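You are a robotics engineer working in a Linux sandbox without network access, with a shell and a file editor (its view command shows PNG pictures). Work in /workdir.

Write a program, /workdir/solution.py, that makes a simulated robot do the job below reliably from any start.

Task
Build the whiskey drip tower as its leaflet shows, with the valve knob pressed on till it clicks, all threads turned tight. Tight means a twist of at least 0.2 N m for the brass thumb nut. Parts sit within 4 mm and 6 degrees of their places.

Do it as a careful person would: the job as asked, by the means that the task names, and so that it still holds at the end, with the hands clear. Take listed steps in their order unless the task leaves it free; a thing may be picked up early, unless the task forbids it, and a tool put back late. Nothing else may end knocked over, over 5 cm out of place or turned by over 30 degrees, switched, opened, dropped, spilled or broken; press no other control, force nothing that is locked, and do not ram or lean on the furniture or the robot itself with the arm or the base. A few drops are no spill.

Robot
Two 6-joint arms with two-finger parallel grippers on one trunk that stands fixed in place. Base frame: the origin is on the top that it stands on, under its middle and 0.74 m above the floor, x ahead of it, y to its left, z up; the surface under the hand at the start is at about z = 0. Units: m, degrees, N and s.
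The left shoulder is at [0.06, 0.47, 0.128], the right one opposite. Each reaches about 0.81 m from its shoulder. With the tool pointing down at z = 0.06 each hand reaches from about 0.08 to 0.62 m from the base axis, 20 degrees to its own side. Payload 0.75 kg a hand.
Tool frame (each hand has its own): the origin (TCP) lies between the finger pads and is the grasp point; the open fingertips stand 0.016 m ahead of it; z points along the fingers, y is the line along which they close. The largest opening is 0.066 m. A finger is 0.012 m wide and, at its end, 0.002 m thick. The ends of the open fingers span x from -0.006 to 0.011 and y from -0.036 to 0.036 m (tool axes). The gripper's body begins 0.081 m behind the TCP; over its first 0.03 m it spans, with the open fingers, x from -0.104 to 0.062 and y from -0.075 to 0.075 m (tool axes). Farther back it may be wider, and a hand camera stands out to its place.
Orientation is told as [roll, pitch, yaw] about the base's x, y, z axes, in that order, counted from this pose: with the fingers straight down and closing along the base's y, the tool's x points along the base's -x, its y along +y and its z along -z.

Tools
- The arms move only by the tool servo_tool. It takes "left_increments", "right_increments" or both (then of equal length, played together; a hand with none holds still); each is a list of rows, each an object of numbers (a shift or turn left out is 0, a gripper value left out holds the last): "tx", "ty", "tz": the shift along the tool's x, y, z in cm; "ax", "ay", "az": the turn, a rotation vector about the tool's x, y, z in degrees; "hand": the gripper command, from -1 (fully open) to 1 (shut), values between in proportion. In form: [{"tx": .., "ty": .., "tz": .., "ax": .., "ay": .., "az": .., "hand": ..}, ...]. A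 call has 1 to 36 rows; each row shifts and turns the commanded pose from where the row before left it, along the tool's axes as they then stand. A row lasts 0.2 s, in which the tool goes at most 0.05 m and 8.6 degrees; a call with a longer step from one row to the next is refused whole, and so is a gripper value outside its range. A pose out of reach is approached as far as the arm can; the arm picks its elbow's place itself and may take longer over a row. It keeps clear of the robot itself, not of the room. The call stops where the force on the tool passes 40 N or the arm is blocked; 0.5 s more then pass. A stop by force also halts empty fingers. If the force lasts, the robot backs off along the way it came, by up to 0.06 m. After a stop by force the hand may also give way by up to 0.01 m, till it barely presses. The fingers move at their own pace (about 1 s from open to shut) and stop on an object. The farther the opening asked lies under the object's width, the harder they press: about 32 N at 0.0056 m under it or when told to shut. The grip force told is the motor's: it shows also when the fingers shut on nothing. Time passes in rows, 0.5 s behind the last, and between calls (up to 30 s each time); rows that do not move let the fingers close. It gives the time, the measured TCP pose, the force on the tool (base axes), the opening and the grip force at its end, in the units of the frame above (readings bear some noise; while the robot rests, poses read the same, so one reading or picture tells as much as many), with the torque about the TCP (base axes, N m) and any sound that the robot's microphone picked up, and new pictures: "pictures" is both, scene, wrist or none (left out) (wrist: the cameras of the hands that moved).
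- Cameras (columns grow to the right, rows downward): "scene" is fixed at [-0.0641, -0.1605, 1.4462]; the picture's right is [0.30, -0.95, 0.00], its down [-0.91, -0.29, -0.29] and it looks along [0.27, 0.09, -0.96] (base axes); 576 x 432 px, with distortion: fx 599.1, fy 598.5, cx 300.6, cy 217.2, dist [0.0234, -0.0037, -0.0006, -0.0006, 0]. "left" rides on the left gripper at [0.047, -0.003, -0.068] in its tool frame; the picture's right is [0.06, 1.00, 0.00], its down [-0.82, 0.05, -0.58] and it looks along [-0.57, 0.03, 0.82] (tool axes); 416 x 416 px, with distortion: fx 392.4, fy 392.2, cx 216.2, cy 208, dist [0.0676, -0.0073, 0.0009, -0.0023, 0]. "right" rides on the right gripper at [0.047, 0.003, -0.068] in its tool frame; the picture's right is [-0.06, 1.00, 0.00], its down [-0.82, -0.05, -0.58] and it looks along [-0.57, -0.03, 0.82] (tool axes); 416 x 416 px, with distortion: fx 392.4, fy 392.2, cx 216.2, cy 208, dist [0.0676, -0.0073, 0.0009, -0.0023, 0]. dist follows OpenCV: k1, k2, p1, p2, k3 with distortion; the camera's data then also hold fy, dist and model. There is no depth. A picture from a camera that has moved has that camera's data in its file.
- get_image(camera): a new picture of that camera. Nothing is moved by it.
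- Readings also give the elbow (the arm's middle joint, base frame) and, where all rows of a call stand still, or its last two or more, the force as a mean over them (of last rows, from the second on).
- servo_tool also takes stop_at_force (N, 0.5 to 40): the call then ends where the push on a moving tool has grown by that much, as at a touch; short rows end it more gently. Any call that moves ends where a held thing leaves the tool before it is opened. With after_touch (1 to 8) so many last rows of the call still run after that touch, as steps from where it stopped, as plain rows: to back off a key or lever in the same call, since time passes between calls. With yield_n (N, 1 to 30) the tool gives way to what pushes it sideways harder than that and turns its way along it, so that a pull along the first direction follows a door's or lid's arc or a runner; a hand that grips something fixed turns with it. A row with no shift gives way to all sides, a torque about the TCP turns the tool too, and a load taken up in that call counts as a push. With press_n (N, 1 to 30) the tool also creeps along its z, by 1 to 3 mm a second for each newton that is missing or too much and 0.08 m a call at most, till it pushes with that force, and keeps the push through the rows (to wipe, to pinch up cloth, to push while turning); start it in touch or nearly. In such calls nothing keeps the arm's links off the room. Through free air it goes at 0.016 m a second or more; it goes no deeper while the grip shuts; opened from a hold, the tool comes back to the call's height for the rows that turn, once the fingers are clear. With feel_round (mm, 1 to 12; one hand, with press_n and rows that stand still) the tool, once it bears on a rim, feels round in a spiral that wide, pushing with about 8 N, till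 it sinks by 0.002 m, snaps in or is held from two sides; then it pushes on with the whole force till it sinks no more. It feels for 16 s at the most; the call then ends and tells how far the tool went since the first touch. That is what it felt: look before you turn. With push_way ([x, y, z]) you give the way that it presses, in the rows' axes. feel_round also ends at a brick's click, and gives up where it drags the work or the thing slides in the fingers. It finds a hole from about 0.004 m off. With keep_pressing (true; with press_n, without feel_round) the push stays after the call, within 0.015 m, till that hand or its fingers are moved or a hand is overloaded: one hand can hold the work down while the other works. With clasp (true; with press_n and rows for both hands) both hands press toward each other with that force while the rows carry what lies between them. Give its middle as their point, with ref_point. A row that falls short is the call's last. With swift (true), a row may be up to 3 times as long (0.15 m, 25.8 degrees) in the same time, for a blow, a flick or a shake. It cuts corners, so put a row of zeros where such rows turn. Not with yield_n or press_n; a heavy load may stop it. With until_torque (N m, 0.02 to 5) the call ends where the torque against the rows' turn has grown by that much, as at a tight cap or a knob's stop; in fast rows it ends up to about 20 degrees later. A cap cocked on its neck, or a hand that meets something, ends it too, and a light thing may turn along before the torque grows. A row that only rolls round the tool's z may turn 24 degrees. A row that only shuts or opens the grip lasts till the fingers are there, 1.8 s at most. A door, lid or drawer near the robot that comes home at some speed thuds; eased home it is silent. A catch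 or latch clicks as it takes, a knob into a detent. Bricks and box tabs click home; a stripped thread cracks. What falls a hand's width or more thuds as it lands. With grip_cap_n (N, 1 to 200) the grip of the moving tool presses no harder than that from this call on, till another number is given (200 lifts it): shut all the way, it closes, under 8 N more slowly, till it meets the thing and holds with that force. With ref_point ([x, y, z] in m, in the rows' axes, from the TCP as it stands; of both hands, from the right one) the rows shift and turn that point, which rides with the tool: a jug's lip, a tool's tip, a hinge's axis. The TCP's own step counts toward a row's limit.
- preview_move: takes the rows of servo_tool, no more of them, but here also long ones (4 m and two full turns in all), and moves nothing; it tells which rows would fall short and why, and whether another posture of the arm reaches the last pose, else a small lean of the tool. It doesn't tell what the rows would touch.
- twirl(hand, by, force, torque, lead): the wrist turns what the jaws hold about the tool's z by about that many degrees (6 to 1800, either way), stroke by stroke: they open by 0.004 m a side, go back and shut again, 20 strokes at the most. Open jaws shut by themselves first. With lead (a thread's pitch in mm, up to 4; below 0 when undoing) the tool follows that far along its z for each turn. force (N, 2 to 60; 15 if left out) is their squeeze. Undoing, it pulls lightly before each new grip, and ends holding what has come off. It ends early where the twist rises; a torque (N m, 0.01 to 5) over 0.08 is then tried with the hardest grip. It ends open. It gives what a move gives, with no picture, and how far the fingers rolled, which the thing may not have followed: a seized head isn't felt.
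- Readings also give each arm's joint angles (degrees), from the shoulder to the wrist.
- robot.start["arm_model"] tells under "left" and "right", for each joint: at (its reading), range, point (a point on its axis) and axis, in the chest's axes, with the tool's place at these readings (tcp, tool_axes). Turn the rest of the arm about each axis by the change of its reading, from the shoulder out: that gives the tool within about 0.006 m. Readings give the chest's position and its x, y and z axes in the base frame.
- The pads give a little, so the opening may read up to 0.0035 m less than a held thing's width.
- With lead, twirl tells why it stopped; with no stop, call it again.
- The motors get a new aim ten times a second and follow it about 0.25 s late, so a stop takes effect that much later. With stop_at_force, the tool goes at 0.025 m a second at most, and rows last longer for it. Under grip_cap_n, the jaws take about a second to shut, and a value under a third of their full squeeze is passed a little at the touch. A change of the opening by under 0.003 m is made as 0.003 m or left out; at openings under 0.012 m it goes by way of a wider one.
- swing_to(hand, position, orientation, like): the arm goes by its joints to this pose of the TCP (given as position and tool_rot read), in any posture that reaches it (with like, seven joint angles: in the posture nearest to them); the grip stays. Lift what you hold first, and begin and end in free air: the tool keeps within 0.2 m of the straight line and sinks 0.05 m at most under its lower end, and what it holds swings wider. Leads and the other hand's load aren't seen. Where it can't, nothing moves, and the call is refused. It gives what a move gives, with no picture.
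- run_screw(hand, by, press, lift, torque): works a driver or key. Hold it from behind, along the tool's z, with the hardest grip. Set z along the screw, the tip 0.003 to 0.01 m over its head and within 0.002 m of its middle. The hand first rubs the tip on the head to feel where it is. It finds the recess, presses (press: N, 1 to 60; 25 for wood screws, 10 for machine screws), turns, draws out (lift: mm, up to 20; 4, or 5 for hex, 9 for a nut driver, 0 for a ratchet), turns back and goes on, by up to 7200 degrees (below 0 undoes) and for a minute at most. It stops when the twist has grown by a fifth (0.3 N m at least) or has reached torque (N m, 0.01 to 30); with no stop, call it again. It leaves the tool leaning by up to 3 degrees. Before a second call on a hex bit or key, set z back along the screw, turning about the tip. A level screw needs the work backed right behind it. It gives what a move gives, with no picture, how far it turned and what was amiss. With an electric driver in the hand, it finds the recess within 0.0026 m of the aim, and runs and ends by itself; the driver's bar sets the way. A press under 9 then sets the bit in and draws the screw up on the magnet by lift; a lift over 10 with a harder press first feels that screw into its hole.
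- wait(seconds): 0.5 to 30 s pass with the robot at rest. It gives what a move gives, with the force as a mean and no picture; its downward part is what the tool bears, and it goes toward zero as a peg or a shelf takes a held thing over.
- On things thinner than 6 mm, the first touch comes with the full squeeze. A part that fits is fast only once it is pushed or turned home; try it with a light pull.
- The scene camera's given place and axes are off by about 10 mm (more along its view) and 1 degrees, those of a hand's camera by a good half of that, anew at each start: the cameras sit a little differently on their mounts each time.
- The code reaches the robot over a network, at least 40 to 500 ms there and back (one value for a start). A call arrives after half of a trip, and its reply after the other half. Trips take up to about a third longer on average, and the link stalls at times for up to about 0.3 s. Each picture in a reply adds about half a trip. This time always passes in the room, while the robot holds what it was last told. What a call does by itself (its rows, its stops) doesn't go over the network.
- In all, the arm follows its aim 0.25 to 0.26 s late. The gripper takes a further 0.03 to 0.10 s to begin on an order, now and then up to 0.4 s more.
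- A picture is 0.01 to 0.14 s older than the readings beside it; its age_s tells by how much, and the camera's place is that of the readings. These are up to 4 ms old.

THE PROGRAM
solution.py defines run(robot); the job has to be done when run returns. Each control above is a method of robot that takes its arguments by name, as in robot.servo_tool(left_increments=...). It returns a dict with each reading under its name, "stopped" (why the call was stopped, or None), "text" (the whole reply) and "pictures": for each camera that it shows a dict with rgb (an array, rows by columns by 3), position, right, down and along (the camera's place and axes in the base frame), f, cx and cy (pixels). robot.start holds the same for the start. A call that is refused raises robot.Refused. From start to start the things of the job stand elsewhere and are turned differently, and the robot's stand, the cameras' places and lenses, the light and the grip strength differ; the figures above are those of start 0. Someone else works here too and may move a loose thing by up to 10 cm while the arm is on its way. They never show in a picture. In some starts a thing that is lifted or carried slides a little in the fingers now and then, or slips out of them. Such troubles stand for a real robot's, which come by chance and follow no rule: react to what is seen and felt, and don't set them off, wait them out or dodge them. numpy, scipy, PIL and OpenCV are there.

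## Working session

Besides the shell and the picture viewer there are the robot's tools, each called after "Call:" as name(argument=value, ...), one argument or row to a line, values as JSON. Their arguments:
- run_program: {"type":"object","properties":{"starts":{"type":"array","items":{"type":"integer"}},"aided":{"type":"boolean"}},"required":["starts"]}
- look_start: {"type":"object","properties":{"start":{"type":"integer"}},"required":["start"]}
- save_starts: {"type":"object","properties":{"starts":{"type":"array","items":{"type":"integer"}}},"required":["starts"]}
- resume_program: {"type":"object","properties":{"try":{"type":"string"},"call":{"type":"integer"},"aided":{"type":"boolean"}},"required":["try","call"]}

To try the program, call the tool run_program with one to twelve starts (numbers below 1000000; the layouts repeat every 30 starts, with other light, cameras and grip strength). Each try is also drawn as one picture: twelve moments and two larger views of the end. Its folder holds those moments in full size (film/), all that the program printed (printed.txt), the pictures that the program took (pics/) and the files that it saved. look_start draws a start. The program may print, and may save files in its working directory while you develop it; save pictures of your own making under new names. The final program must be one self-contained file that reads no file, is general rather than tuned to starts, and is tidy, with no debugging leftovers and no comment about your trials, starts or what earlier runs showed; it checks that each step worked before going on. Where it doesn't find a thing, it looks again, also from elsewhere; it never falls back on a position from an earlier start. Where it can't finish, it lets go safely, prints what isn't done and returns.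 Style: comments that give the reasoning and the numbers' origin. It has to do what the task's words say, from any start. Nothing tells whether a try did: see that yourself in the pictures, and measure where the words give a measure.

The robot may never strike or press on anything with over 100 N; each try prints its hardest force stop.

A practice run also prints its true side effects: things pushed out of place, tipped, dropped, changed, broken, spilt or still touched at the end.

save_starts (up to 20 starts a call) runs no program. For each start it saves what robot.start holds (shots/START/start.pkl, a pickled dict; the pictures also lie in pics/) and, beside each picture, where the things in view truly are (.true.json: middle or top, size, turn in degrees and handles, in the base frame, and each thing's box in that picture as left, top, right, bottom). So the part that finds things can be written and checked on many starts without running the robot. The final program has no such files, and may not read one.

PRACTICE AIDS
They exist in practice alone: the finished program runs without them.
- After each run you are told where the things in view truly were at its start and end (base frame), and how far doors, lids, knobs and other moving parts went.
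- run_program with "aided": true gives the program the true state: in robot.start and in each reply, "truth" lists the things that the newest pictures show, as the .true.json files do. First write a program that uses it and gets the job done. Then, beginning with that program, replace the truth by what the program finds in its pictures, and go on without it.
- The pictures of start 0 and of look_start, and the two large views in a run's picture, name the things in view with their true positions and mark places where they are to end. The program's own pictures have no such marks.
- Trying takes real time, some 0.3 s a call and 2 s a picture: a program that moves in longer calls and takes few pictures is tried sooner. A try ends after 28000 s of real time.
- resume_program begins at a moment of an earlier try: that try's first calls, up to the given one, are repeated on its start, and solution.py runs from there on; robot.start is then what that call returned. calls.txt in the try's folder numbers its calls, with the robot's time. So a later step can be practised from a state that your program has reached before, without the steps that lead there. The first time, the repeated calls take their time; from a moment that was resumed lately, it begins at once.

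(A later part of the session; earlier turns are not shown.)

View /workdir/v/a.png

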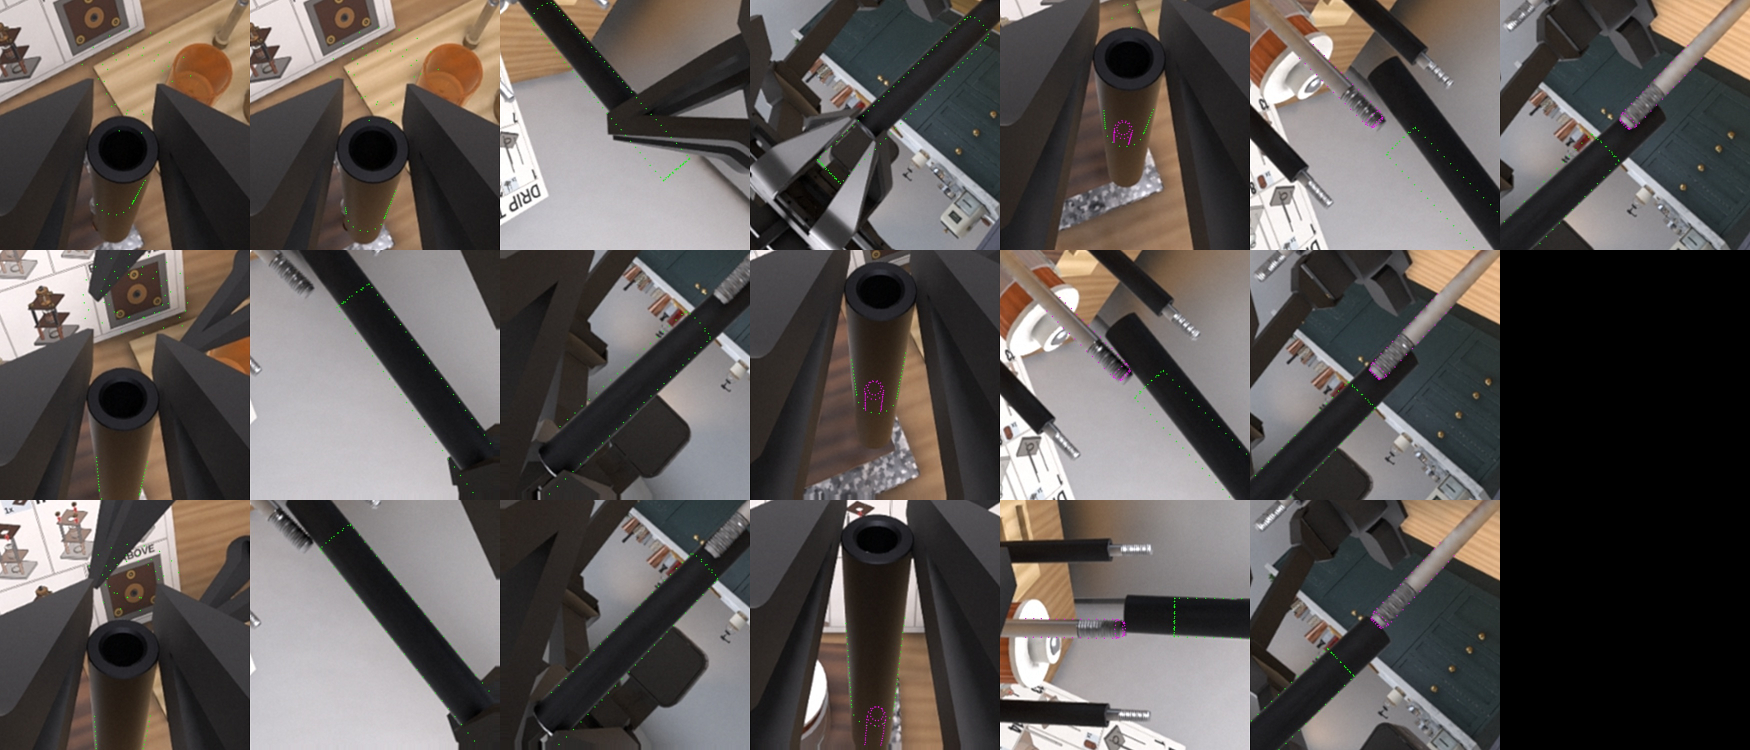

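```bash
cd /workdir && wc -l src/*.py && cat src/n_act.py
```

```text
   120 src/a_base.py
   302 src/b_arm.py
   117 src/c_view.py
   100 src/d_cal.py
   233 src/f_room.py
   133 src/g_shape.py
    41 src/h_parts.py
   113 src/i_fit.py
   247 src/j_find.py
   240 src/k_survey.py
   255 src/m_plan.py
   361 src/n_act.py
   144 src/o_turn.py
   262 src/p_job.py
  2668 total


# ---------------------------------------------------------------- taking and fitting parts

HOVER = 12 * MM     # how far over the first possible touch a part is lined up
# Where a load is offered, one try after the other: x and y in mm, and a turn in degrees for a deck.
# The tightest fits take it within about 0.8 mm, and pictures tell their place about as well.
OFFERS = [(0, 0, 0), (1, 0, 0.4), (-0.5, 0.9, -0.4), (-0.5, -0.9, 0.4),
          (0, 0, 0), (0.6, 1, 0.4), (-1.2, 0, -0.4), (0.6, -1, -0.4)]
RUB = 1.6 * MM
# The parts that may sit tight, and after how many offers they are pushed; the spreader often binds on its stem.
PUSHED_FROM = {SPREADER: 0, KNOB: 2, LID: 3}
COLLAR = 8.5 * MM   # how far over their seats the collars of jar and tank meet the rim of a deck's hole or a stand


class Step:
    """Where a part goes: on or into `onto`, at `spot` and `height` (mm, the foot's axes).

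    `gates` are the heights at which its underside has to get past an edge, and above `clear` it is in the open.
    """

    def __init__(self, shape, onto, spot, height, gates, clear=None):
        self.shape, self.onto, self.spot = shape, onto, np.array([*spot, height]) * MM
        self.gates = [(gate - height) * MM for gate in gates]
        self.clear = ((clear or gates[0]) - height) * MM


def seen_well(guess, share=0.66):
    """A part that is there shows about three quarters of its edges, and one of glass under half; asks a share of that."""
    return guess.score > share * (0.45 if guess.shape.glassy else 0.76)


class Fitter(Planner):
    def __init__(self, robot):
        super().__init__(robot)
        self.placed = {}    # for each step, the part that was put there

    def fitted(self, shape):
        """The highest part of a shape in the tower."""
        return max((part for part in self.room.parts if part.shape is shape and part.fitted),
                   key=lambda part: part.pose[2, 3])

    def hiding(self, *shown):
        """What may stand between a camera and the given parts."""
        solids = [solid for part in self.room.known() if part not in shown and not part.shape.glassy
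                  for solid in part.shape.solids(part.pose)]
        return solids + [solid for arm in self.arms if arm.load for solid in arm_solids(arm, arm.joints)[:6]]

    def refit(self, part, views):
        """Takes a part's pose from pictures. It has to show in the newest one, or else it has gone astray."""
        hiding = self.hiding(part)
        guess = best_lie(part.shape, part.pose, views, 2 * MM, hiding)
        newest = fit([Guess(part.shape, guess.pose, 0.7 * MM, DEG, hiding=hiding)], views[-1:], (1.2, 0.8))[0]
        say('   refit', (guess.pose[:3, 3] - part.pose[:3, 3]) / MM, 'z %.1f' % (guess.pose[2, 3] / MM), 'tilt %.1f' % (tilt_of(guess.pose) / DEG), 'score %.2f %.2f' % (guess.score, newest.score)) #D
        shot('refit', views, [guess]) #D
        part.astray = not seen_well(newest, 0.6 if part.shape in STUBBY else 0.48)
        if not part.astray:
            part.pose = settled(part.shape, guess.pose)

    def study(self, part, views=()):
        """Takes the pose of a part that lies oddly from two more close pictures."""
        arm = self.nearer_arm(part.middle)
        if views := [*views, *self.watch(arm, part.middle, [part], (0.17, 0.22, 0.3), (35, 50, 70))]:
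            self.refit(part, views)

    def pick(self, plan):
        """Grips a part. Tells whether it did; it does not if the part no longer lies as was planned for."""
        arm, part, grasp, planned = plan.arm, plan.part, plan.grasp, plan.part.pose

        def best_tool():
            tools, cost = self.pick_costs(arm, part, part.pose, [grasp])
            if not np.isfinite(cost.min()):
                raise NoWay("the grasp chosen does not suit the %s as it lies" % part.shape.name)
            return tools[0, cost.argmin()]

        def as_planned(view):
            views.append(view)
            self.refit(part, views)
            if not part.astray and part.pose[:3, 2] @ planned[:3, 2] < math.cos(25 * DEG):
                self.study(part, views)
                return False
            return not part.astray

        # The first look is from some 45 degrees off the one that the hand will have just before it takes the part.
        sight = (best_tool() @ arm.mount)[:3, 2]
        arm.grip(OPEN)
        first = self.look_at(arm, part.middle, (0.18, 0.24) if part.shape.round else (0.26, 0.32), (40, 55, 75),
                             without=[part], prefer=lambda _, sights: 3 * (sights @ sight - 0.7) ** 2)
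        views = []
        if first and not as_planned(first):
            return False
        aimed = best_tool()
        arm.grip(grasp.opening)
        self.room.travel(arm, arm.joints_for(aimed @ frame((0, 0, -RUN_IN))))
        if not as_planned(arm.look()):
            return False
        tool = self.tool_on(part.shape, part.pose, grasp.tool, aimed)
        relative = inverse(part.pose) @ tool
        arm.arrive(tool @ frame((0, 0, -0.028)), tool[:3, 2])
        # From here until it is in the hand, a trouble may well have pushed the part.
        part.astray = True
        arm.go_on(tool, stop_at_force=25)
        if length(arm.tool[:3, 3] - tool[:3, 3]) > 3.5 * MM:
            arm.arrive(tool, tool[:3, 2], 1.2 * MM)
        if length(arm.tool[:3, 3] - tool[:3, 3]) > 6 * MM:
            raise Trouble("the hand does not get to the %s" % part.shape.name)
        arm.grip(0)
        say('   gripped %.1f' % (arm.width / MM), arm.link.reading[arm.name + '_grip_force'], (arm.tool[:3, 3] - tool[:3, 3]) / MM) #D
        # The pads bring the part to their middle, and square to them.
        middle = carry(inverse(relative), (0, 0, 0.01))
        slide = (carry(inverse(arm.tool) @ part.pose, middle) - carry(inverse(relative), middle)) * (1, 0, 1)
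        arm.load, arm.grasp, arm.hold = part, grasp, frame(slide) @ inverse(relative)
        part.astray = False
        if not arm.holding:
            raise Trouble("the fingers did not close on the %s as they should" % part.shape.name)
        return True

    def find_load(self, arm, own, others=()):
        """Finds how the load sits, and tells whether it shows well; it may have slid along the pads and swung
        about their axis. The hand's own picture tells little of a swing, so that is left to the other hand's."""
        grip = own.tool @ frame((0, 0, 0.01))

        def tried(swing, shift, twist, blur):
            pose = grip @ frame(rotation=turn(1, swing)) @ inverse(grip) @ own.tool @ arm.hold
            return fit([Guess(arm.load.shape, pose, (shift, 0.8 * MM, shift), (DEG, twist, DEG), own.tool[:3, :3],
                              self.hiding(arm.load) if others else (), (grip[:3, 3], 1))],
                       [own, *others], blur, [0] + [2 * MM] * len(others))[0]

        # The load is taken to have moved far only if that fits clearly better.
        best = tried(0, 1 * MM, 2 * DEG if others else 0.4 * DEG, (0, 3, 1.5, 0.8))
        kept = best.score
        for swings in ([0], np.arange(-75, 76, 10) * DEG) if others else ([0],):
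            for swing in swings:
                guess = tried(swing, 3 * MM, 5 * DEG if others else 0.4 * DEG, (0, 6, 3, 1.5, 0.8))
                if guess.score > max(best.score, kept + 0.06) and seen_well(guess, 0.5):
                    best = guess
            if seen_well(best, 0.8):
                break
        change = inverse(own.tool) @ best.pose @ inverse(arm.hold) #D
        say('   in hand', carry(change, (0, 0, 0.01)) / MM - (0, 0, 10), rotation_vector(change[:3, :3]) / DEG, 'score %.2f %.2f' % (kept, best.score), len(others)) #D
        shot('hand', fit.views, [best], grip[:3, 3]) #D
        if seen_well(best, 0.4):
            arm.hold = inverse(own.tool) @ best.pose
        return seen_well(best, 0.6)

    def in_hand(self, arm, closely=False):
        """Checks the load in the hand's own picture and, if asked to or if that leaves a doubt, from the side."""
        if not arm.holding:
            raise Trouble("the %s has left the hand" % arm.load.shape.name)
        if closely or not self.find_load(arm, arm.look()):
            other = self.other(arm)
            others = self.watch(other, carry(arm.tool @ arm.hold, arm.load.shape.middle), [arm.load], (0.2, 0.25))
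            self.park(other)
            self.find_load(arm, arm.look(), others)

    @staticmethod
    def tool_on(shape, pose, relative, near):
        """The tool's pose with a part at `pose`; about a round part it is turned so that it stands about as in `near`."""
        if shape.round:
            rest = inverse(pose) @ near @ inverse(relative)
            pose = pose @ turn_pose(math.atan2(rest[1, 0] - rest[0, 1], rest[0, 0] + rest[1, 1]))
        return pose @ relative

    def tool_over(self, arm, seat, near):
        return self.tool_on(arm.load.shape, seat, inverse(arm.hold), near)

    def bring(self, arm, place, closely=False):
        """Carries the load to above a place; gives the tool's pose with it there."""
        for last in (False, True):
            near, cost = self.best_tool(arm, place)
            if not np.isfinite(cost):
                raise NoWay("the %s cannot be put there as it is held" % arm.load.shape.name)
            above = raised(near, place.entry + 0.026)
            if length((above - arm.tool)[:3, 3]) > 0.02 or abs(arm.joints_for(above) - arm.joints).max() > 12 * DEG:
                self.room.travel(arm, arm.joints_for(above))
            if not last:
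                self.in_hand(arm, closely)
        return near

    def measure(self, arm, step):
        """Finds the load and what it goes onto in the same pictures.

        Gives the seat as this arm finds it, or None if the load is not in the hand as was thought.
        """
        onto, load, other = self.fitted(step.onto), arm.load, self.other(arm)
        for last in (False, True):
            seat = self.seat_of(step)
            point = seat[:3, 3] + step.clear * UP
            others = self.watch(other, point + 0.008 * UP, [load], (0.16, 0.2, 0.25) if load.shape.round else (0.22, 0.28))
            own = arm.look()
            held = Guess(load.shape, own.tool @ arm.hold, 1.5 * MM, 2 * DEG, hiding=self.hiding(load))
            cover = [] if load.shape.glassy else load.shape.solids(held.pose)
            target = Guess(onto.shape, onto.pose, (1.5 * MM, 1.5 * MM, 0.8 * MM), (0.2 * DEG, 0.2 * DEG, 0.5 * DEG),
                           hiding=self.hiding(onto) + cover, focus=(point, 0.045 if load.shape.round else 0.1))
            fit([held, target], [own] + others, slack=[0] + [2 * MM] * len(others))
            found = target.pose @ inverse(onto.pose) @ seat
            shift = carry(found, step.clear * UP) - point
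            say('   measure: load-entry', (held.pose[:3, 3] - point - shift) / MM, 'tilt', held.pose[:2, 2] / DEG, 'seat moved', shift / MM, 'scores %.2f %.2f' % (held.score, target.score), [round(yaw_of(v.pose[:, [2, 0, 1]]) / DEG) for v in [own] + others], '' if load.shape.round else 'yaw %.2f' % (wrap(yaw_of(held.pose) - yaw_of(found)) / DEG)) #D
            shot('measure', fit.views, [held, target], point) #D
            if seen_well(held, 0.6):
                arm.hold = inverse(own.tool) @ held.pose
            else:
                self.find_load(arm, own, others)
            if last or seen_well(target) and length(shift[:2]) < 2.8 * MM:
                break
            self.find_tower(other)
        self.park(other)
        if not seen_well(target, 0.4) and onto is not self.foot:
            onto.fitted, onto.astray = False, True
            raise Trouble("the %s does not show in its place" % onto.shape.name)
        if not seen_well(held, 0.6):
            return None
        # What it goes onto may lean a little, but the load is offered upright.
        return frame(seat[:3, 3] + shift, turn(2, yaw_of(found))) if seen_well(target, 0.4) else seat

    def height_over(self, arm, seat):
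        return (arm.tool @ arm.hold)[2, 3] - seat[2, 3]

    def line_up(self, arm, step, place):
        """Brings the load over its place; gives the seat as this arm finds it, or None if the load has slid."""
        near = self.bring(arm, place)
        arm.arrive(raised(self.tool_over(arm, place.pose, near), step.clear + HOVER), -UP, 1.5 * MM)
        seat = self.measure(arm, step)
        if seat is not None and step.clear > step.gates[0]:
            arm.glide(raised(self.tool_over(arm, seat, near), step.clear + HOVER))
        return seat

    def push(self, arm, seat, until, most):
        """Pushes a tight load down, with 4 N more each time that it hardly gives, until it clicks or is `until` over
        its seat."""
        force, line = 4, raised(arm.tool, -self.height_over(arm, seat))
        while force <= most and (height := self.height_over(arm, seat)) > until and not self.link.clicked:
            arm.bear_down(force, raised(line, height))
            say('      bear', force, ((arm.tool @ arm.hold)[:3, 3] - seat[:3, 3]) / MM, 'tilt %.1f' % (tilt_of(arm.tool @ arm.hold) / DEG), 'F', arm.force) #D
            if self.height_over(arm, seat) > height - 1.2 * MM:
                force += 4
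        arm.bear_down(0, arm.tool)

    def pass_gate(self, arm, seat, gate, guided):
        """Takes the load down past a height at which it may land on an edge; tells whether it got past.

        It is aimed only 8 mm lower, which the soft arm makes a push of 5 to 12 N. After a miss it is rubbed round
        a small circle, pushed if it may be a tight fit, and then offered again at other spots.
        """
        near, past = arm.tool, max(gate - 4 * MM, 3 * MM)
        for count, (x, y, yaw) in enumerate(OFFERS if guided else OFFERS[:4]):
            line = self.tool_over(arm, frame((x * MM, y * MM, 0)) @ seat @ turn_pose(yaw * DEG), near)
            if guided:
                arm.edge_down(raised(line, gate + 2.5 * MM))
            else:
                arm.arrive(raised(line, gate + 4 * MM), -UP)
            under = raised(line, max(gate - 8 * MM, -1 * MM))
            arm.go_on(under, 2.5 * MM)
            if self.height_over(arm, seat) > past:
                self.shaken = True
                circle = turn(2, np.arange(15) * 30 * DEG)[..., 0] * RUB
                arm.go_through(np.array([under, *frame(circle) @ under, under]))
                say('      rub', arm.miss(under) / MM, 'F', arm.force) #D
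            if self.height_over(arm, seat) > past and gate < 0.02 and count >= PUSHED_FROM.get(arm.load.shape, np.inf):
                self.push(arm, seat, past, 16 if count == 0 else 24)
            if self.height_over(arm, seat) < past:
                return True
            say('    gate %.1f missed, height %.1f' % (gate / MM, self.height_over(arm, seat) / MM)) #D
        return False

    def lift_off(self, arm, step):
        """Takes a load straight up until it is in the open."""
        arm.glide(raised(arm.tool, max(step.clear + 0.02 - self.height_over(arm, self.seat_of(step)), 0.01)))

    def lower(self, arm, seat, fall):
        """Takes a guided load down to `fall` over its seat, in pieces, so that a jam is noticed before it is forced;
        tells whether it got there."""
        def left():
            return self.height_over(arm, seat) - fall

        def freed():
            # A load that has slid down in the fingers is there sooner than was thought.
            self.in_hand(arm)
            return left() < 3.5 * MM or self.pass_gate(arm, seat, left() + fall, True)

        jams = 0
        while (before := left()) > 6 * MM:
            arm.go_on(raised(arm.goal, -min(before - 2 * MM, 0.012)))
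            if left() > 6 * MM and (left() > before - 3 * MM or arm.miss(arm.goal)[2] < -6 * MM):
                jams += 1
                if jams > 3 or not freed():
                    return False
        for force in () if fall else (4, 8):
            arm.press(-UP, force)
            if left() < 2.5 * MM or not freed():
                break
        say('   lowered to %.1f' % (left() / MM)) #D
        return left() < (6 * MM if fall else 3.5 * MM)

    def withdraw(self, arm):
        """Takes an empty hand away from what is between or next to its fingers, in straight pieces, into the open."""
        for _ in range(4):
            tool = arm.tool
            back = -unit(tool[:3, 2] * (1, 1, 0))
            goals = [frame(0.04 * unit(way)) @ tool for way in (-tool[:3, 2], UP, UP - tool[:3, 2], back, back + 0.3 * UP)]
            gaps = [self.room.gaps(arm, arm.joints_for(between(tool, goal, 5 * MM, DEG)[1:])) for goal in goals]
            best = np.argmax([gap.min() + 0.1 * gap.mean() for gap in gaps])
            if gaps[best][-1] < self.room.gaps(arm, arm.joints) or gaps[best].min() < -0.5:
                return
            arm.glide(goals[best], 0.012)
            if gaps[best][-1] > 0.018:
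                return

    def clear_away(self):
        for arm in self.arms:
            if self.room.gaps(arm, arm.joints) < 0.015:
                self.withdraw(arm)
            self.park(arm)

    def release(self, arm):
        """Opens the fingers so that they are as far from the load as from anything else."""
        part, plays = arm.load, np.array([8, 13, 18, 26]) * MM
        part.pose = arm.tool @ arm.hold
        openings = np.minimum(arm.grasp.width + plays, OPEN)
        room = [min(self.room.gaps(arm, arm.joints, opening=opening, without=[part]), (opening - arm.grasp.width) / 2)
                + 0.05 * opening for opening in openings]
        arm.grip(openings[np.argmax(room)] if part.shape.round else openings[1])
        arm.load = None
        return part

    def put_down(self, arm, place):
        # A slender part topples unless it is truly upright, which only a view from the side tells.
        shape = arm.load.shape
        goal = self.tool_over(arm, place.pose, self.bring(arm, place, shape.height > 3 * shape.radius or shape in (JAR, TANK)))
        arm.arrive(raised(goal, place.entry + 6 * MM), -UP, 1.2 * MM)
        if place.entry:
            self.pass_gate(arm, place.pose, COLLAR, False)
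        else:
            arm.go_on(raised(goal, 1 * MM))
        arm.press(-UP, 2)
        part = self.release(arm)
        part.astray = True
        self.withdraw(arm)
        self.refit(part, [arm.look()])

    def inspect(self, step, part, arm, seat=None):
        """Whether pictures show a part on its seat, to 3 mm and 4 degrees; if so it counts as fitted.

        If the arm has just measured the seat, one picture from where it stands may do.
        """
        views = [arm.look()] if seat is not None else []
        for closely in (False, True) if views else (True,):
            if closely:
                seat = self.seat_of(step)
                views += self.watch(arm, carry(seat, part.shape.height * UP), [part], (0.16, 0.22, 0.28), (20, 35, 55))
            guess = fit([Guess(part.shape, seat, 2 * MM, 2 * DEG, hiding=self.hiding(part))], views)[0]
            off = carry(guess.pose, part.shape.middle) - carry(seat, part.shape.middle)
            say('   inspect', off / MM, 'tilt %.1f score %.2f' % (tilt_of(guess.pose) / DEG, guess.score)) #D
            shot('inspect', views, [guess]) #D
            # At the right height and upright, a part can only be on its seat, so sideways it is allowed the error
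            # of the tower's own place as well.
            if seen_well(guess) and length(off * ((0.5, 0.5, 1) if closely else 1)) < 3 * MM and tilt_of(guess.pose) < 4 * DEG:
                part.pose, part.fitted, part.astray = self.seat_of(step), True, False
                self.placed[step] = part
                return True
        return False
```

```bash
cd /workdir && cat src/a_base.py src/b_arm.py
```

```text
import collections
import contextlib
import copy
import functools
import itertools
import math
import re

import cv2
import numpy as np
from scipy import linalg, ndimage, optimize
from scipy.sparse import csgraph
from scipy.spatial.transform import Rotation

MM = 0.001
DEG = math.pi / 180
UP = np.array([0.0, 0.0, 1.0])


class Trouble(Exception):
    """A step went wrong; the caller may look again and have another go."""


class NoWay(Trouble):
    """No free way or grasp was found."""


class Stopped(Trouble):
    """The robot ended a move early: by force, by torque, or because the load left the hand."""


# ---------------------------------------------------------------- geometry

def turn(axis, angle):
    """Rotation matrices about coordinate axis 0, 1 or 2, for one angle or an array of them."""
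    angle = np.asarray(angle, float)
    i, j = (axis + 1) % 3, (axis + 2) % 3
    matrix = np.zeros(angle.shape + (3, 3))
    matrix[..., axis, axis] = 1
    matrix[..., i, i] = matrix[..., j, j] = np.cos(angle)
    matrix[..., j, i] = np.sin(angle)
    matrix[..., i, j] = -np.sin(angle)
    return matrix


def frame(position=(0, 0, 0), rotation=np.eye(3)):
    """4 x 4 poses from positions and rotation matrices (both may be stacks)."""
    position, rotation = np.asarray(position, float), np.asarray(rotation, float)
    pose = np.zeros(np.broadcast_shapes(position.shape[:-1], rotation.shape[:-2]) + (4, 4))
    pose[..., :3, :3] = rotation
    pose[..., :3, 3] = position
    pose[..., 3, 3] = 1
    return pose


def turn_pose(yaw):
    return frame(rotation=turn(2, yaw))


def inverse(pose):
    rotation = np.swapaxes(pose[..., :3, :3], -1, -2)
    return frame(-(rotation @ pose[..., :3, 3:])[..., 0], rotation)


def nudge(six):
    """The pose made of a shift (first three numbers) and a rotation vector."""
    return frame(six[:3], cv2.Rodrigues(np.array(six[3:6], float))[0])


def rotation_vector(rotation):
    return Rotation.from_matrix(rotation).as_rotvec()


def carry(pose, points):
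    """Points given in a pose's own axes, in the axes that the pose is given in."""
    return np.asarray(points, float) @ np.swapaxes(pose[..., :3, :3], -1, -2) + (
        pose[..., None, :3, 3] if pose.ndim > 2 else pose[:3, 3])


def raised(pose, height):
    return frame((0, 0, height)) @ pose


def length(vectors):
    return np.linalg.norm(vectors, axis=-1)


def unit(vectors):
    return vectors / np.maximum(length(vectors), 1e-12)[..., None]


def tilt_of(pose):
    return math.acos(np.clip(pose[2, 2], -1, 1))


def yaw_of(pose):
    return math.atan2(pose[1, 0], pose[0, 0])


def leaning(heading, lean):
    """Tool axes with the fingers closing level and leaning from straight down toward `heading`.

    A positive lean has the hand's camera on top, a negative one has it underneath.
    """
    return turn(2, heading) @ turn(1, math.pi - np.asarray(lean)) @ turn(2, math.pi)


def upright_to(axis):
    """The rotation that tips z onto `axis` by the shortest way."""
    axis = unit(np.asarray(axis, float))
    hinge = np.array([-axis[1], axis[0], 0.0])
    hinge = unit(hinge) if length(hinge) > 1e-9 else np.array([1.0, 0.0, 0.0])
    return cv2.Rodrigues(hinge * math.acos(np.clip(axis[2], -1, 1)))[0]


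def between(start, end, step, swing):
    """Poses on the straight way from `start` to `end` (both included), at most `step` and `swing` apart."""
    shift, spin = end[:3, 3] - start[:3, 3], rotation_vector(start[:3, :3].T @ end[:3, :3])
    share = np.linspace(0, 1, 2 + int(max(length(shift) / step, length(spin) / swing)))[:, None]
    return frame(start[:3, 3] + share * shift, start[:3, :3] @ Rotation.from_rotvec(share * spin).as_matrix())


# ---------------------------------------------------------------- the arms

# Link lengths and joint ranges are those of robot.start["arm_model"], unwound to all joints at zero.
UPPER_ARM = np.array([0.05955, 0.0, 0.3])
FOREARM, HAND = 0.3, 0.1997
FULL_REACH = 0.601      # from shoulder to wrist, with the elbow at the end of the range below
# The ranges keep some degrees off the stops, off the stretched elbow (11 degrees) and off the
# straight wrist, where the robot's own solver could jump to another posture.
JOINT_LOW = np.array([-170, -95, 26, -165, 14, -171]) * DEG
JOINT_HIGH = np.array([170, 66, 172, 165, 122, 171]) * DEG
RUN_UP = np.array([0.6, 1.6, 1.4, 0.9, 1.0, 0.8]) * DEG     # enough to take each joint out of its sticking
STIFFNESS = np.array([290, 290, 310, 90, 115, 25])  # N m per radian: torque read over how far a joint trails
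OPEN = 0.066


def deadband(joints):
    """How far each joint's command has to lead before friction lets it follow.

    Measured by coming to the same posture from both sides. The shoulder's grows with the arm's weight on it.
    """
    elbow_reach = (turn(1, joints[1]) @ UPPER_ARM)[0]
    return np.array([0.14, np.clip(0.52 + 1.75 * elbow_reach, 0.25, 0.92), 0.36, 0.15, 0.2, 0.13]) * DEG


class Arm:
    """One arm: its true kinematics (found by calibration) and its moves in joint space."""

    def __init__(self, link, name):
        self.link, self.name = link, name
        self.side = 1.0 if name == "right" else -1.0
        self.shoulder = np.array([0.06, -0.47 * self.side, 0.128])
        self.offset = np.zeros(6)       # true joint angles less the read ones
        self.base = np.eye(4)           # small error in the place of the whole arm
        self.told_mount = inverse(self.read_pose()) @ told_camera(link.reading["pictures"][name])
        self.mount = self.told_mount    # the camera's true place in the tool's axes
        self.aim = self.joints          # the joints' command, leaving aside what holds up the arm's weight
        # The last pose arrived at, the way each joint came to it, and the trim of the aim that it took.
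        self.goal, self.sense, self.trim = self.tool, np.zeros(6), np.zeros(6)
        self.opening = OPEN             # the room that the fingers take up
        self.load = None                # the part in the hand
        self.hold = np.eye(4)           # its pose in the tool's axes
        self.grasp = None               # and how it was taken

    def chain(self, joints):
        """Elbow, wrist and tool pose of the ideal arm."""
        q = np.moveaxis(np.asarray(joints, float), -1, 0)
        axes = turn(2, self.side * q[0]) @ turn(1, q[1])
        elbow = self.shoulder + axes @ UPPER_ARM
        axes = axes @ turn(1, q[2])
        wrist = elbow + FOREARM * axes[..., 2]
        axes = axes @ turn(2, self.side * q[3]) @ turn(1, q[4]) @ turn(2, self.side * q[5])
        return elbow, wrist, frame(wrist + HAND * axes[..., 2], axes)

    def unchain(self, pose):
        """Joints of the ideal arm for a tool pose, elbow up; NaN where it is out of reach."""
        reach = pose[..., :3, 3] - HAND * pose[..., :3, 2] - self.shoulder
        upper, crook = length(UPPER_ARM), math.atan2(UPPER_ARM[0], UPPER_ARM[2])
        cosine = ((reach ** 2).sum(-1) - upper ** 2 - FOREARM ** 2) / (2 * upper * FOREARM)
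        bend = np.arccos(np.where(abs(cosine) <= 1, cosine, np.nan))
        waist = np.arctan2(reach[..., 1], reach[..., 0])
        lift = (np.arctan2(length(reach[..., :2]), reach[..., 2]) - crook
                - np.arctan2(FOREARM * np.sin(bend), upper + FOREARM * np.cos(bend)))
        rest = np.swapaxes(turn(2, waist) @ turn(1, lift + bend + crook), -1, -2) @ pose[..., :3, :3]
        return np.stack([self.side * waist, lift, bend + crook,
                         self.side * np.arctan2(rest[..., 1, 2], rest[..., 0, 2]),
                         np.arccos(np.clip(rest[..., 2, 2], -1, 1)),
                         self.side * np.arctan2(rest[..., 2, 1], -rest[..., 2, 0])], -1)

    def tool_at(self, joints):
        return self.base @ self.chain(joints + self.offset)[2]

    def joints_for(self, pose):
        return self.unchain(inverse(self.base) @ pose) - self.offset

    @staticmethod
    def in_range(joints, slack=0.0):
        """Whether postures keep to the ranges, with the block on the gripper off the forearm and the wrist off
        the waist's axis, where the waist's angle would be left to chance."""
        _, lift, elbow, _, bend, roll = np.moveaxis(joints, -1, 0)
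        outward = turn(1, lift)[..., 0, :] @ UPPER_ARM + FOREARM * np.sin(lift + elbow)
        return (((joints > JOINT_LOW - slack) & (joints < JOINT_HIGH + slack)).all(-1) & (outward > 0.08 - 0.3 * slack)
                & (bend < 102 * DEG + np.maximum(abs(roll) - 35 * DEG, 0) / 2 + slack))

    def read_pose(self):
        reading = self.link.reading
        angles = Rotation.from_euler("xyz", reading[self.name + "_tool_rot"], degrees=True)
        return frame(reading[self.name + "_position"], angles.as_matrix() @ np.diag([-1.0, 1.0, -1.0]))

    def finer_joints(self, pose):
        """The pose is told more finely than the joint angles, so take them from it where that agrees."""
        told = np.delete(self.link.reading[self.name + "_joint angles"], 2) * DEG
        joints = self.unchain(pose)
        return joints if (abs(joints - told) < 0.5 * DEG).all() else told

    @property
    def joints(self):
        return self.finer_joints(self.read_pose())

    @property
    def tool(self):
        return self.tool_at(self.joints)

    @property
    def width(self):
        return self.link.reading[self.name + "_grip_width"]

    @property
    def holding(self):
        """Whether the fingers stand as they should on the load; the pads give by up to 3.5 mm."""
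        return self.load is not None and -4.5 * MM < self.width - self.grasp.width < 2 * MM

    @property
    def force(self):
        return np.array(self.link.reading[self.name + "_wrist_force"])

    def twist_about(self, point):
        """The torque on the tool about the upright line through a point, friction included."""
        moment = self.link.reading[self.name + "_moment"]
        return (moment + np.cross(self.tool[:3, 3] - point, self.force))[2]

    def play(self, aims, **options):
        """Commands joint aims, one a row, counted on from the last aim."""
        poses, rows = self.chain(np.vstack([self.aim, aims]))[2], []
        for start, end in zip(poses, poses[1:]):
            # A row may go 0.05 m and turn 8.6 degrees.
            pieces = between(start, end, 0.048, 8.4 * DEG)
            for step in inverse(pieces[:-1]) @ pieces[1:]:
                values = np.r_[step[:3, 3] * 100, rotation_vector(step[:3, :3]) / DEG]
                rows.append(dict(zip(("tx", "ty", "tz", "ax", "ay", "az"), map(float, values))))
        for first in range(0, len(rows), 36):
            reading = self.link.call("servo_tool", **{self.name + "_increments": rows[first:first + 36]}, **options)
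            if reading["stopped"]:
                self.stay()
                raise Stopped("the %s arm was stopped: %s" % (self.name, reading["stopped"]))
        self.aim = np.array(aims[-1])
        track(self) #D

    @staticmethod
    def led(path, here, sense):
        """Aims for waypoints, with each joint led by its deadband in the sense (-1 to 1) that it last moved in."""
        aims = []
        for joints in path:
            moving = abs(joints - here) > 0.03 * DEG
            sense = np.where(moving, np.sign(joints - here), sense)
            here = np.where(moving, joints, here)
            aims.append(joints + sense * deadband(joints))
        return np.array(aims)

    def follow(self, path, **options):
        """Goes through joint waypoints. Any lag beyond the deadband is put down to sag and made up for."""
        here = self.joints
        sense = np.clip((self.aim - here) / deadband(here), -1, 1)
        self.aim = here + sense * deadband(here)
        self.play(self.led(path, here, sense), **options)

    def paced(self, corners, step=0.03, swing=6 * DEG):
        """Waypoints along a polyline in joint space, eased in and out so that the arm does not overshoot."""
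        corners = np.vstack([self.joints, corners])
        fine = np.vstack([np.linspace(a, b, 2 + int(abs(b - a).max() / DEG))[1:]
                          for a, b in zip(corners, corners[1:])])
        fine = np.vstack([corners[0], fine])
        poses = self.chain(fine)[2]
        steps = inverse(poses[:-1]) @ poses[1:]
        effort = np.maximum(length(steps[:, :3, 3]) / step, length(rotation_vector(steps[:, :3, :3])) / swing)
        effort = np.r_[0, np.cumsum(np.maximum(effort, abs(np.diff(fine, axis=0)).max(1) / (12 * DEG)) + 1e-9)]
        speeds = np.ones(math.ceil(effort[-1] + 0.9) + (effort[-1] > 1))
        speeds[0] = 0.6
        speeds[-1] = 0.3
        if len(speeds) > 2:
            speeds[-2] = 0.7
        marks = np.cumsum(speeds) / speeds.sum() * effort[-1]
        return np.stack([np.interp(marks, effort, column) for column in fine.T], -1)

    def straight(self, goal):
        """Joint waypoints that keep the tool on the straight way to a pose."""
        return self.joints_for(between(self.tool, goal, 0.01, 3 * DEG)[1:])

    def glide(self, goal, step=0.02, **options):
        """Moves the tool straight to a pose."""
        path = self.straight(goal)
        if not self.in_range(path, 3.5 * DEG).all() or abs(np.diff(np.vstack([self.joints, path]), axis=0)).max() > 1:
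            raise NoWay("the %s arm cannot follow a straight way" % self.name)
        self.follow(self.paced(path, step), **options)

    def miss(self, goal):
        """How far the underside of the load, or else the TCP, is from where it would be with the tool at a pose."""
        point = self.hold[:3, 3] if self.load else np.zeros(3)
        return carry(goal, point) - carry(self.tool, point)

    def arrive(self, goal, way, tolerance=0.7 * MM):
        """Brings the tool to rest at a pose, ready to go on along `way`.

        Friction stops a joint short by an amount that is hard to foresee but, to half a millimetre, the same
        after the same run-up. So the run-up is repeated, with the aim trimmed by the mean of what was missed.
        """
        end, start = self.joints_for(np.array([goal, frame(-0.014 * way) @ goal]))
        if not self.in_range(np.array([start, end]), 3 * DEG).all() or abs(end - self.joints).max() > 40 * DEG:
            raise NoWay("the %s arm cannot get there" % self.name)
        sense = np.where(end > start, 1, -1)
        first = start - sense * np.maximum(RUN_UP - abs(end - start), 0)
        trim = lead = sense * deadband(end)
        ramp = np.vstack([first - 2 * lead, np.linspace(first, end, 7)])
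        self.follow(self.paced([first], 0.02))
        for gain in (0.8, 0.55, 0.4, 0.3):
            self.play(ramp + trim)
            miss = self.miss(goal)
            say('      arrive', miss / MM) #D
            trim = trim + (0.9 if length(miss) > 2.5 * MM else gain) * (end - self.joints)
            if length(miss - way * (miss @ way)) < tolerance and abs(miss @ way) < 3 * tolerance:
                break
        # After a run-up each joint trails its command by just the deadband, which ties the aim to the joints again.
        self.trim = (end + trim - self.aim) / 2 + self.joints - end
        self.aim, self.goal, self.sense = self.joints + lead, goal, sense

    def edge_down(self, goal):
        """Like `arrive`, for a load that is on a rod and cannot be swung about: the run-up is straight up and down."""
        top = raised(goal, 9 * MM)
        for _ in range(4):
            self.go_through(np.vstack([between(self.goal, top, 6 * MM, DEG), between(top, goal, 2 * MM, DEG)[1:]]))
            miss = self.miss(goal)
            say('      edge', miss / MM, 'F', self.force) #D
            if length(miss * (1, 1, 0.3)) < 0.55 * MM:
                break
            self.trim = self.better_trim()

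    def go_through(self, poses, trims=None, **options):
        """Goes on from the last arrival, which is about the first of the poses, with its trim or with one for each row."""
        path = self.joints_for(poses)
        if not self.in_range(path, 4 * DEG).all():
            raise NoWay("the %s arm cannot go on" % self.name)
        aims = self.led(path[1:], path[0], self.sense)
        trims = [self.trim] if trims is None else trims
        self.play(aims + trims, **options)
        self.goal, self.sense, self.trim = poses[-1], np.sign(aims[-1] - path[-1]), trims[-1]

    def go_on(self, goal, step=0.008, **options):
        self.go_through(between(self.goal, goal, step, 5 * DEG), **options)
        say('      go_on', self.miss(goal) / MM, 'F', self.force) #D

    def better_trim(self):
        """The trim that would make up for about half of what the last move has missed its goal by.

        A tool that has stayed high may be bearing on something, so only a little of that miss counts.
        """
        held_up = max(-self.miss(self.goal)[2] - 2 * MM, 0)
        return self.trim + 0.6 * (self.joints_for(raised(self.goal, held_up)) - self.joints)

    def stay(self):
        """Takes the tool's present pose as the last arrival, after the robot has moved it by its own feeling."""
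        self.aim, self.goal = self.joints, self.tool
        self.trim = -self.sense * deadband(self.aim)

    def press(self, way, force, rows=4, **options):
        """Lets the robot creep along `way` until it pushes with a force."""
        before = self.tool #D
        reading = self.link.call("servo_tool", **{self.name + "_increments": [{"tz": 0.0}] * rows}, press_n=force,
                                 push_way=[float(part) for part in way @ self.tool[:3, :3]], **options)
        say('      press', (self.tool[:3, 3] - before[:3, 3]) / MM, 'F', self.force) #D
        self.stay()
        return reading

    def bear_down(self, force, pose):
        """Pushes the load straight down at its middle, from a pose at or next to the tool's own.

        The arm is far stiffer along the hand than across it, so aiming lower would push sideways as much as down.
        Instead each joint is wound up like a spring, by the torque that the force asks of it.
        """
        here = self.joints_for(pose)
        postures = np.vstack([here, here + 1e-4 * np.eye(6)])
        heights = carry(self.tool_at(postures) @ self.hold, [self.load.shape.middle])[:, 0, 2]
        wind = -force * (heights[1:] - heights[0]) / 1e-4 / STIFFNESS
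        self.play(np.linspace(self.aim, here + wind + np.clip(3 * wind, -deadband(here), deadband(here)), 6)[1:])

    def grip(self, opening, **options):
        """Sets the fingers to an opening; 0 shuts them on whatever lies between."""
        hand = float(np.clip(1 - 2 * opening / OPEN, -1, 1))
        self.link.call("servo_tool", **{self.name + "_increments": [{"hand": hand}]}, **options)
        self.opening = self.width

    def look(self):
        picture = self.link.robot.get_image(camera=self.name)["pictures"][self.name]
        joints = self.finer_joints(told_camera(picture) @ inverse(self.told_mount))
        return View(picture, self, joints)


class Link:
    """The robot and its latest readings."""

    def __init__(self, robot):
        self.robot, self.reading = robot, robot.start
        self.clicked = False    # whether a click has been heard since this was last cleared

    def call(self, control, **arguments):
        try:
            self.reading = getattr(self.robot, control)(**arguments)
        except self.robot.Refused as refusal:
            raise Trouble("%s was refused: %s" % (control, refusal))
        note(self.reading) #D
        self.clicked |= bool(re.search("heard.*(snap|click)", self.reading["text"]))
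        return self.reading
```

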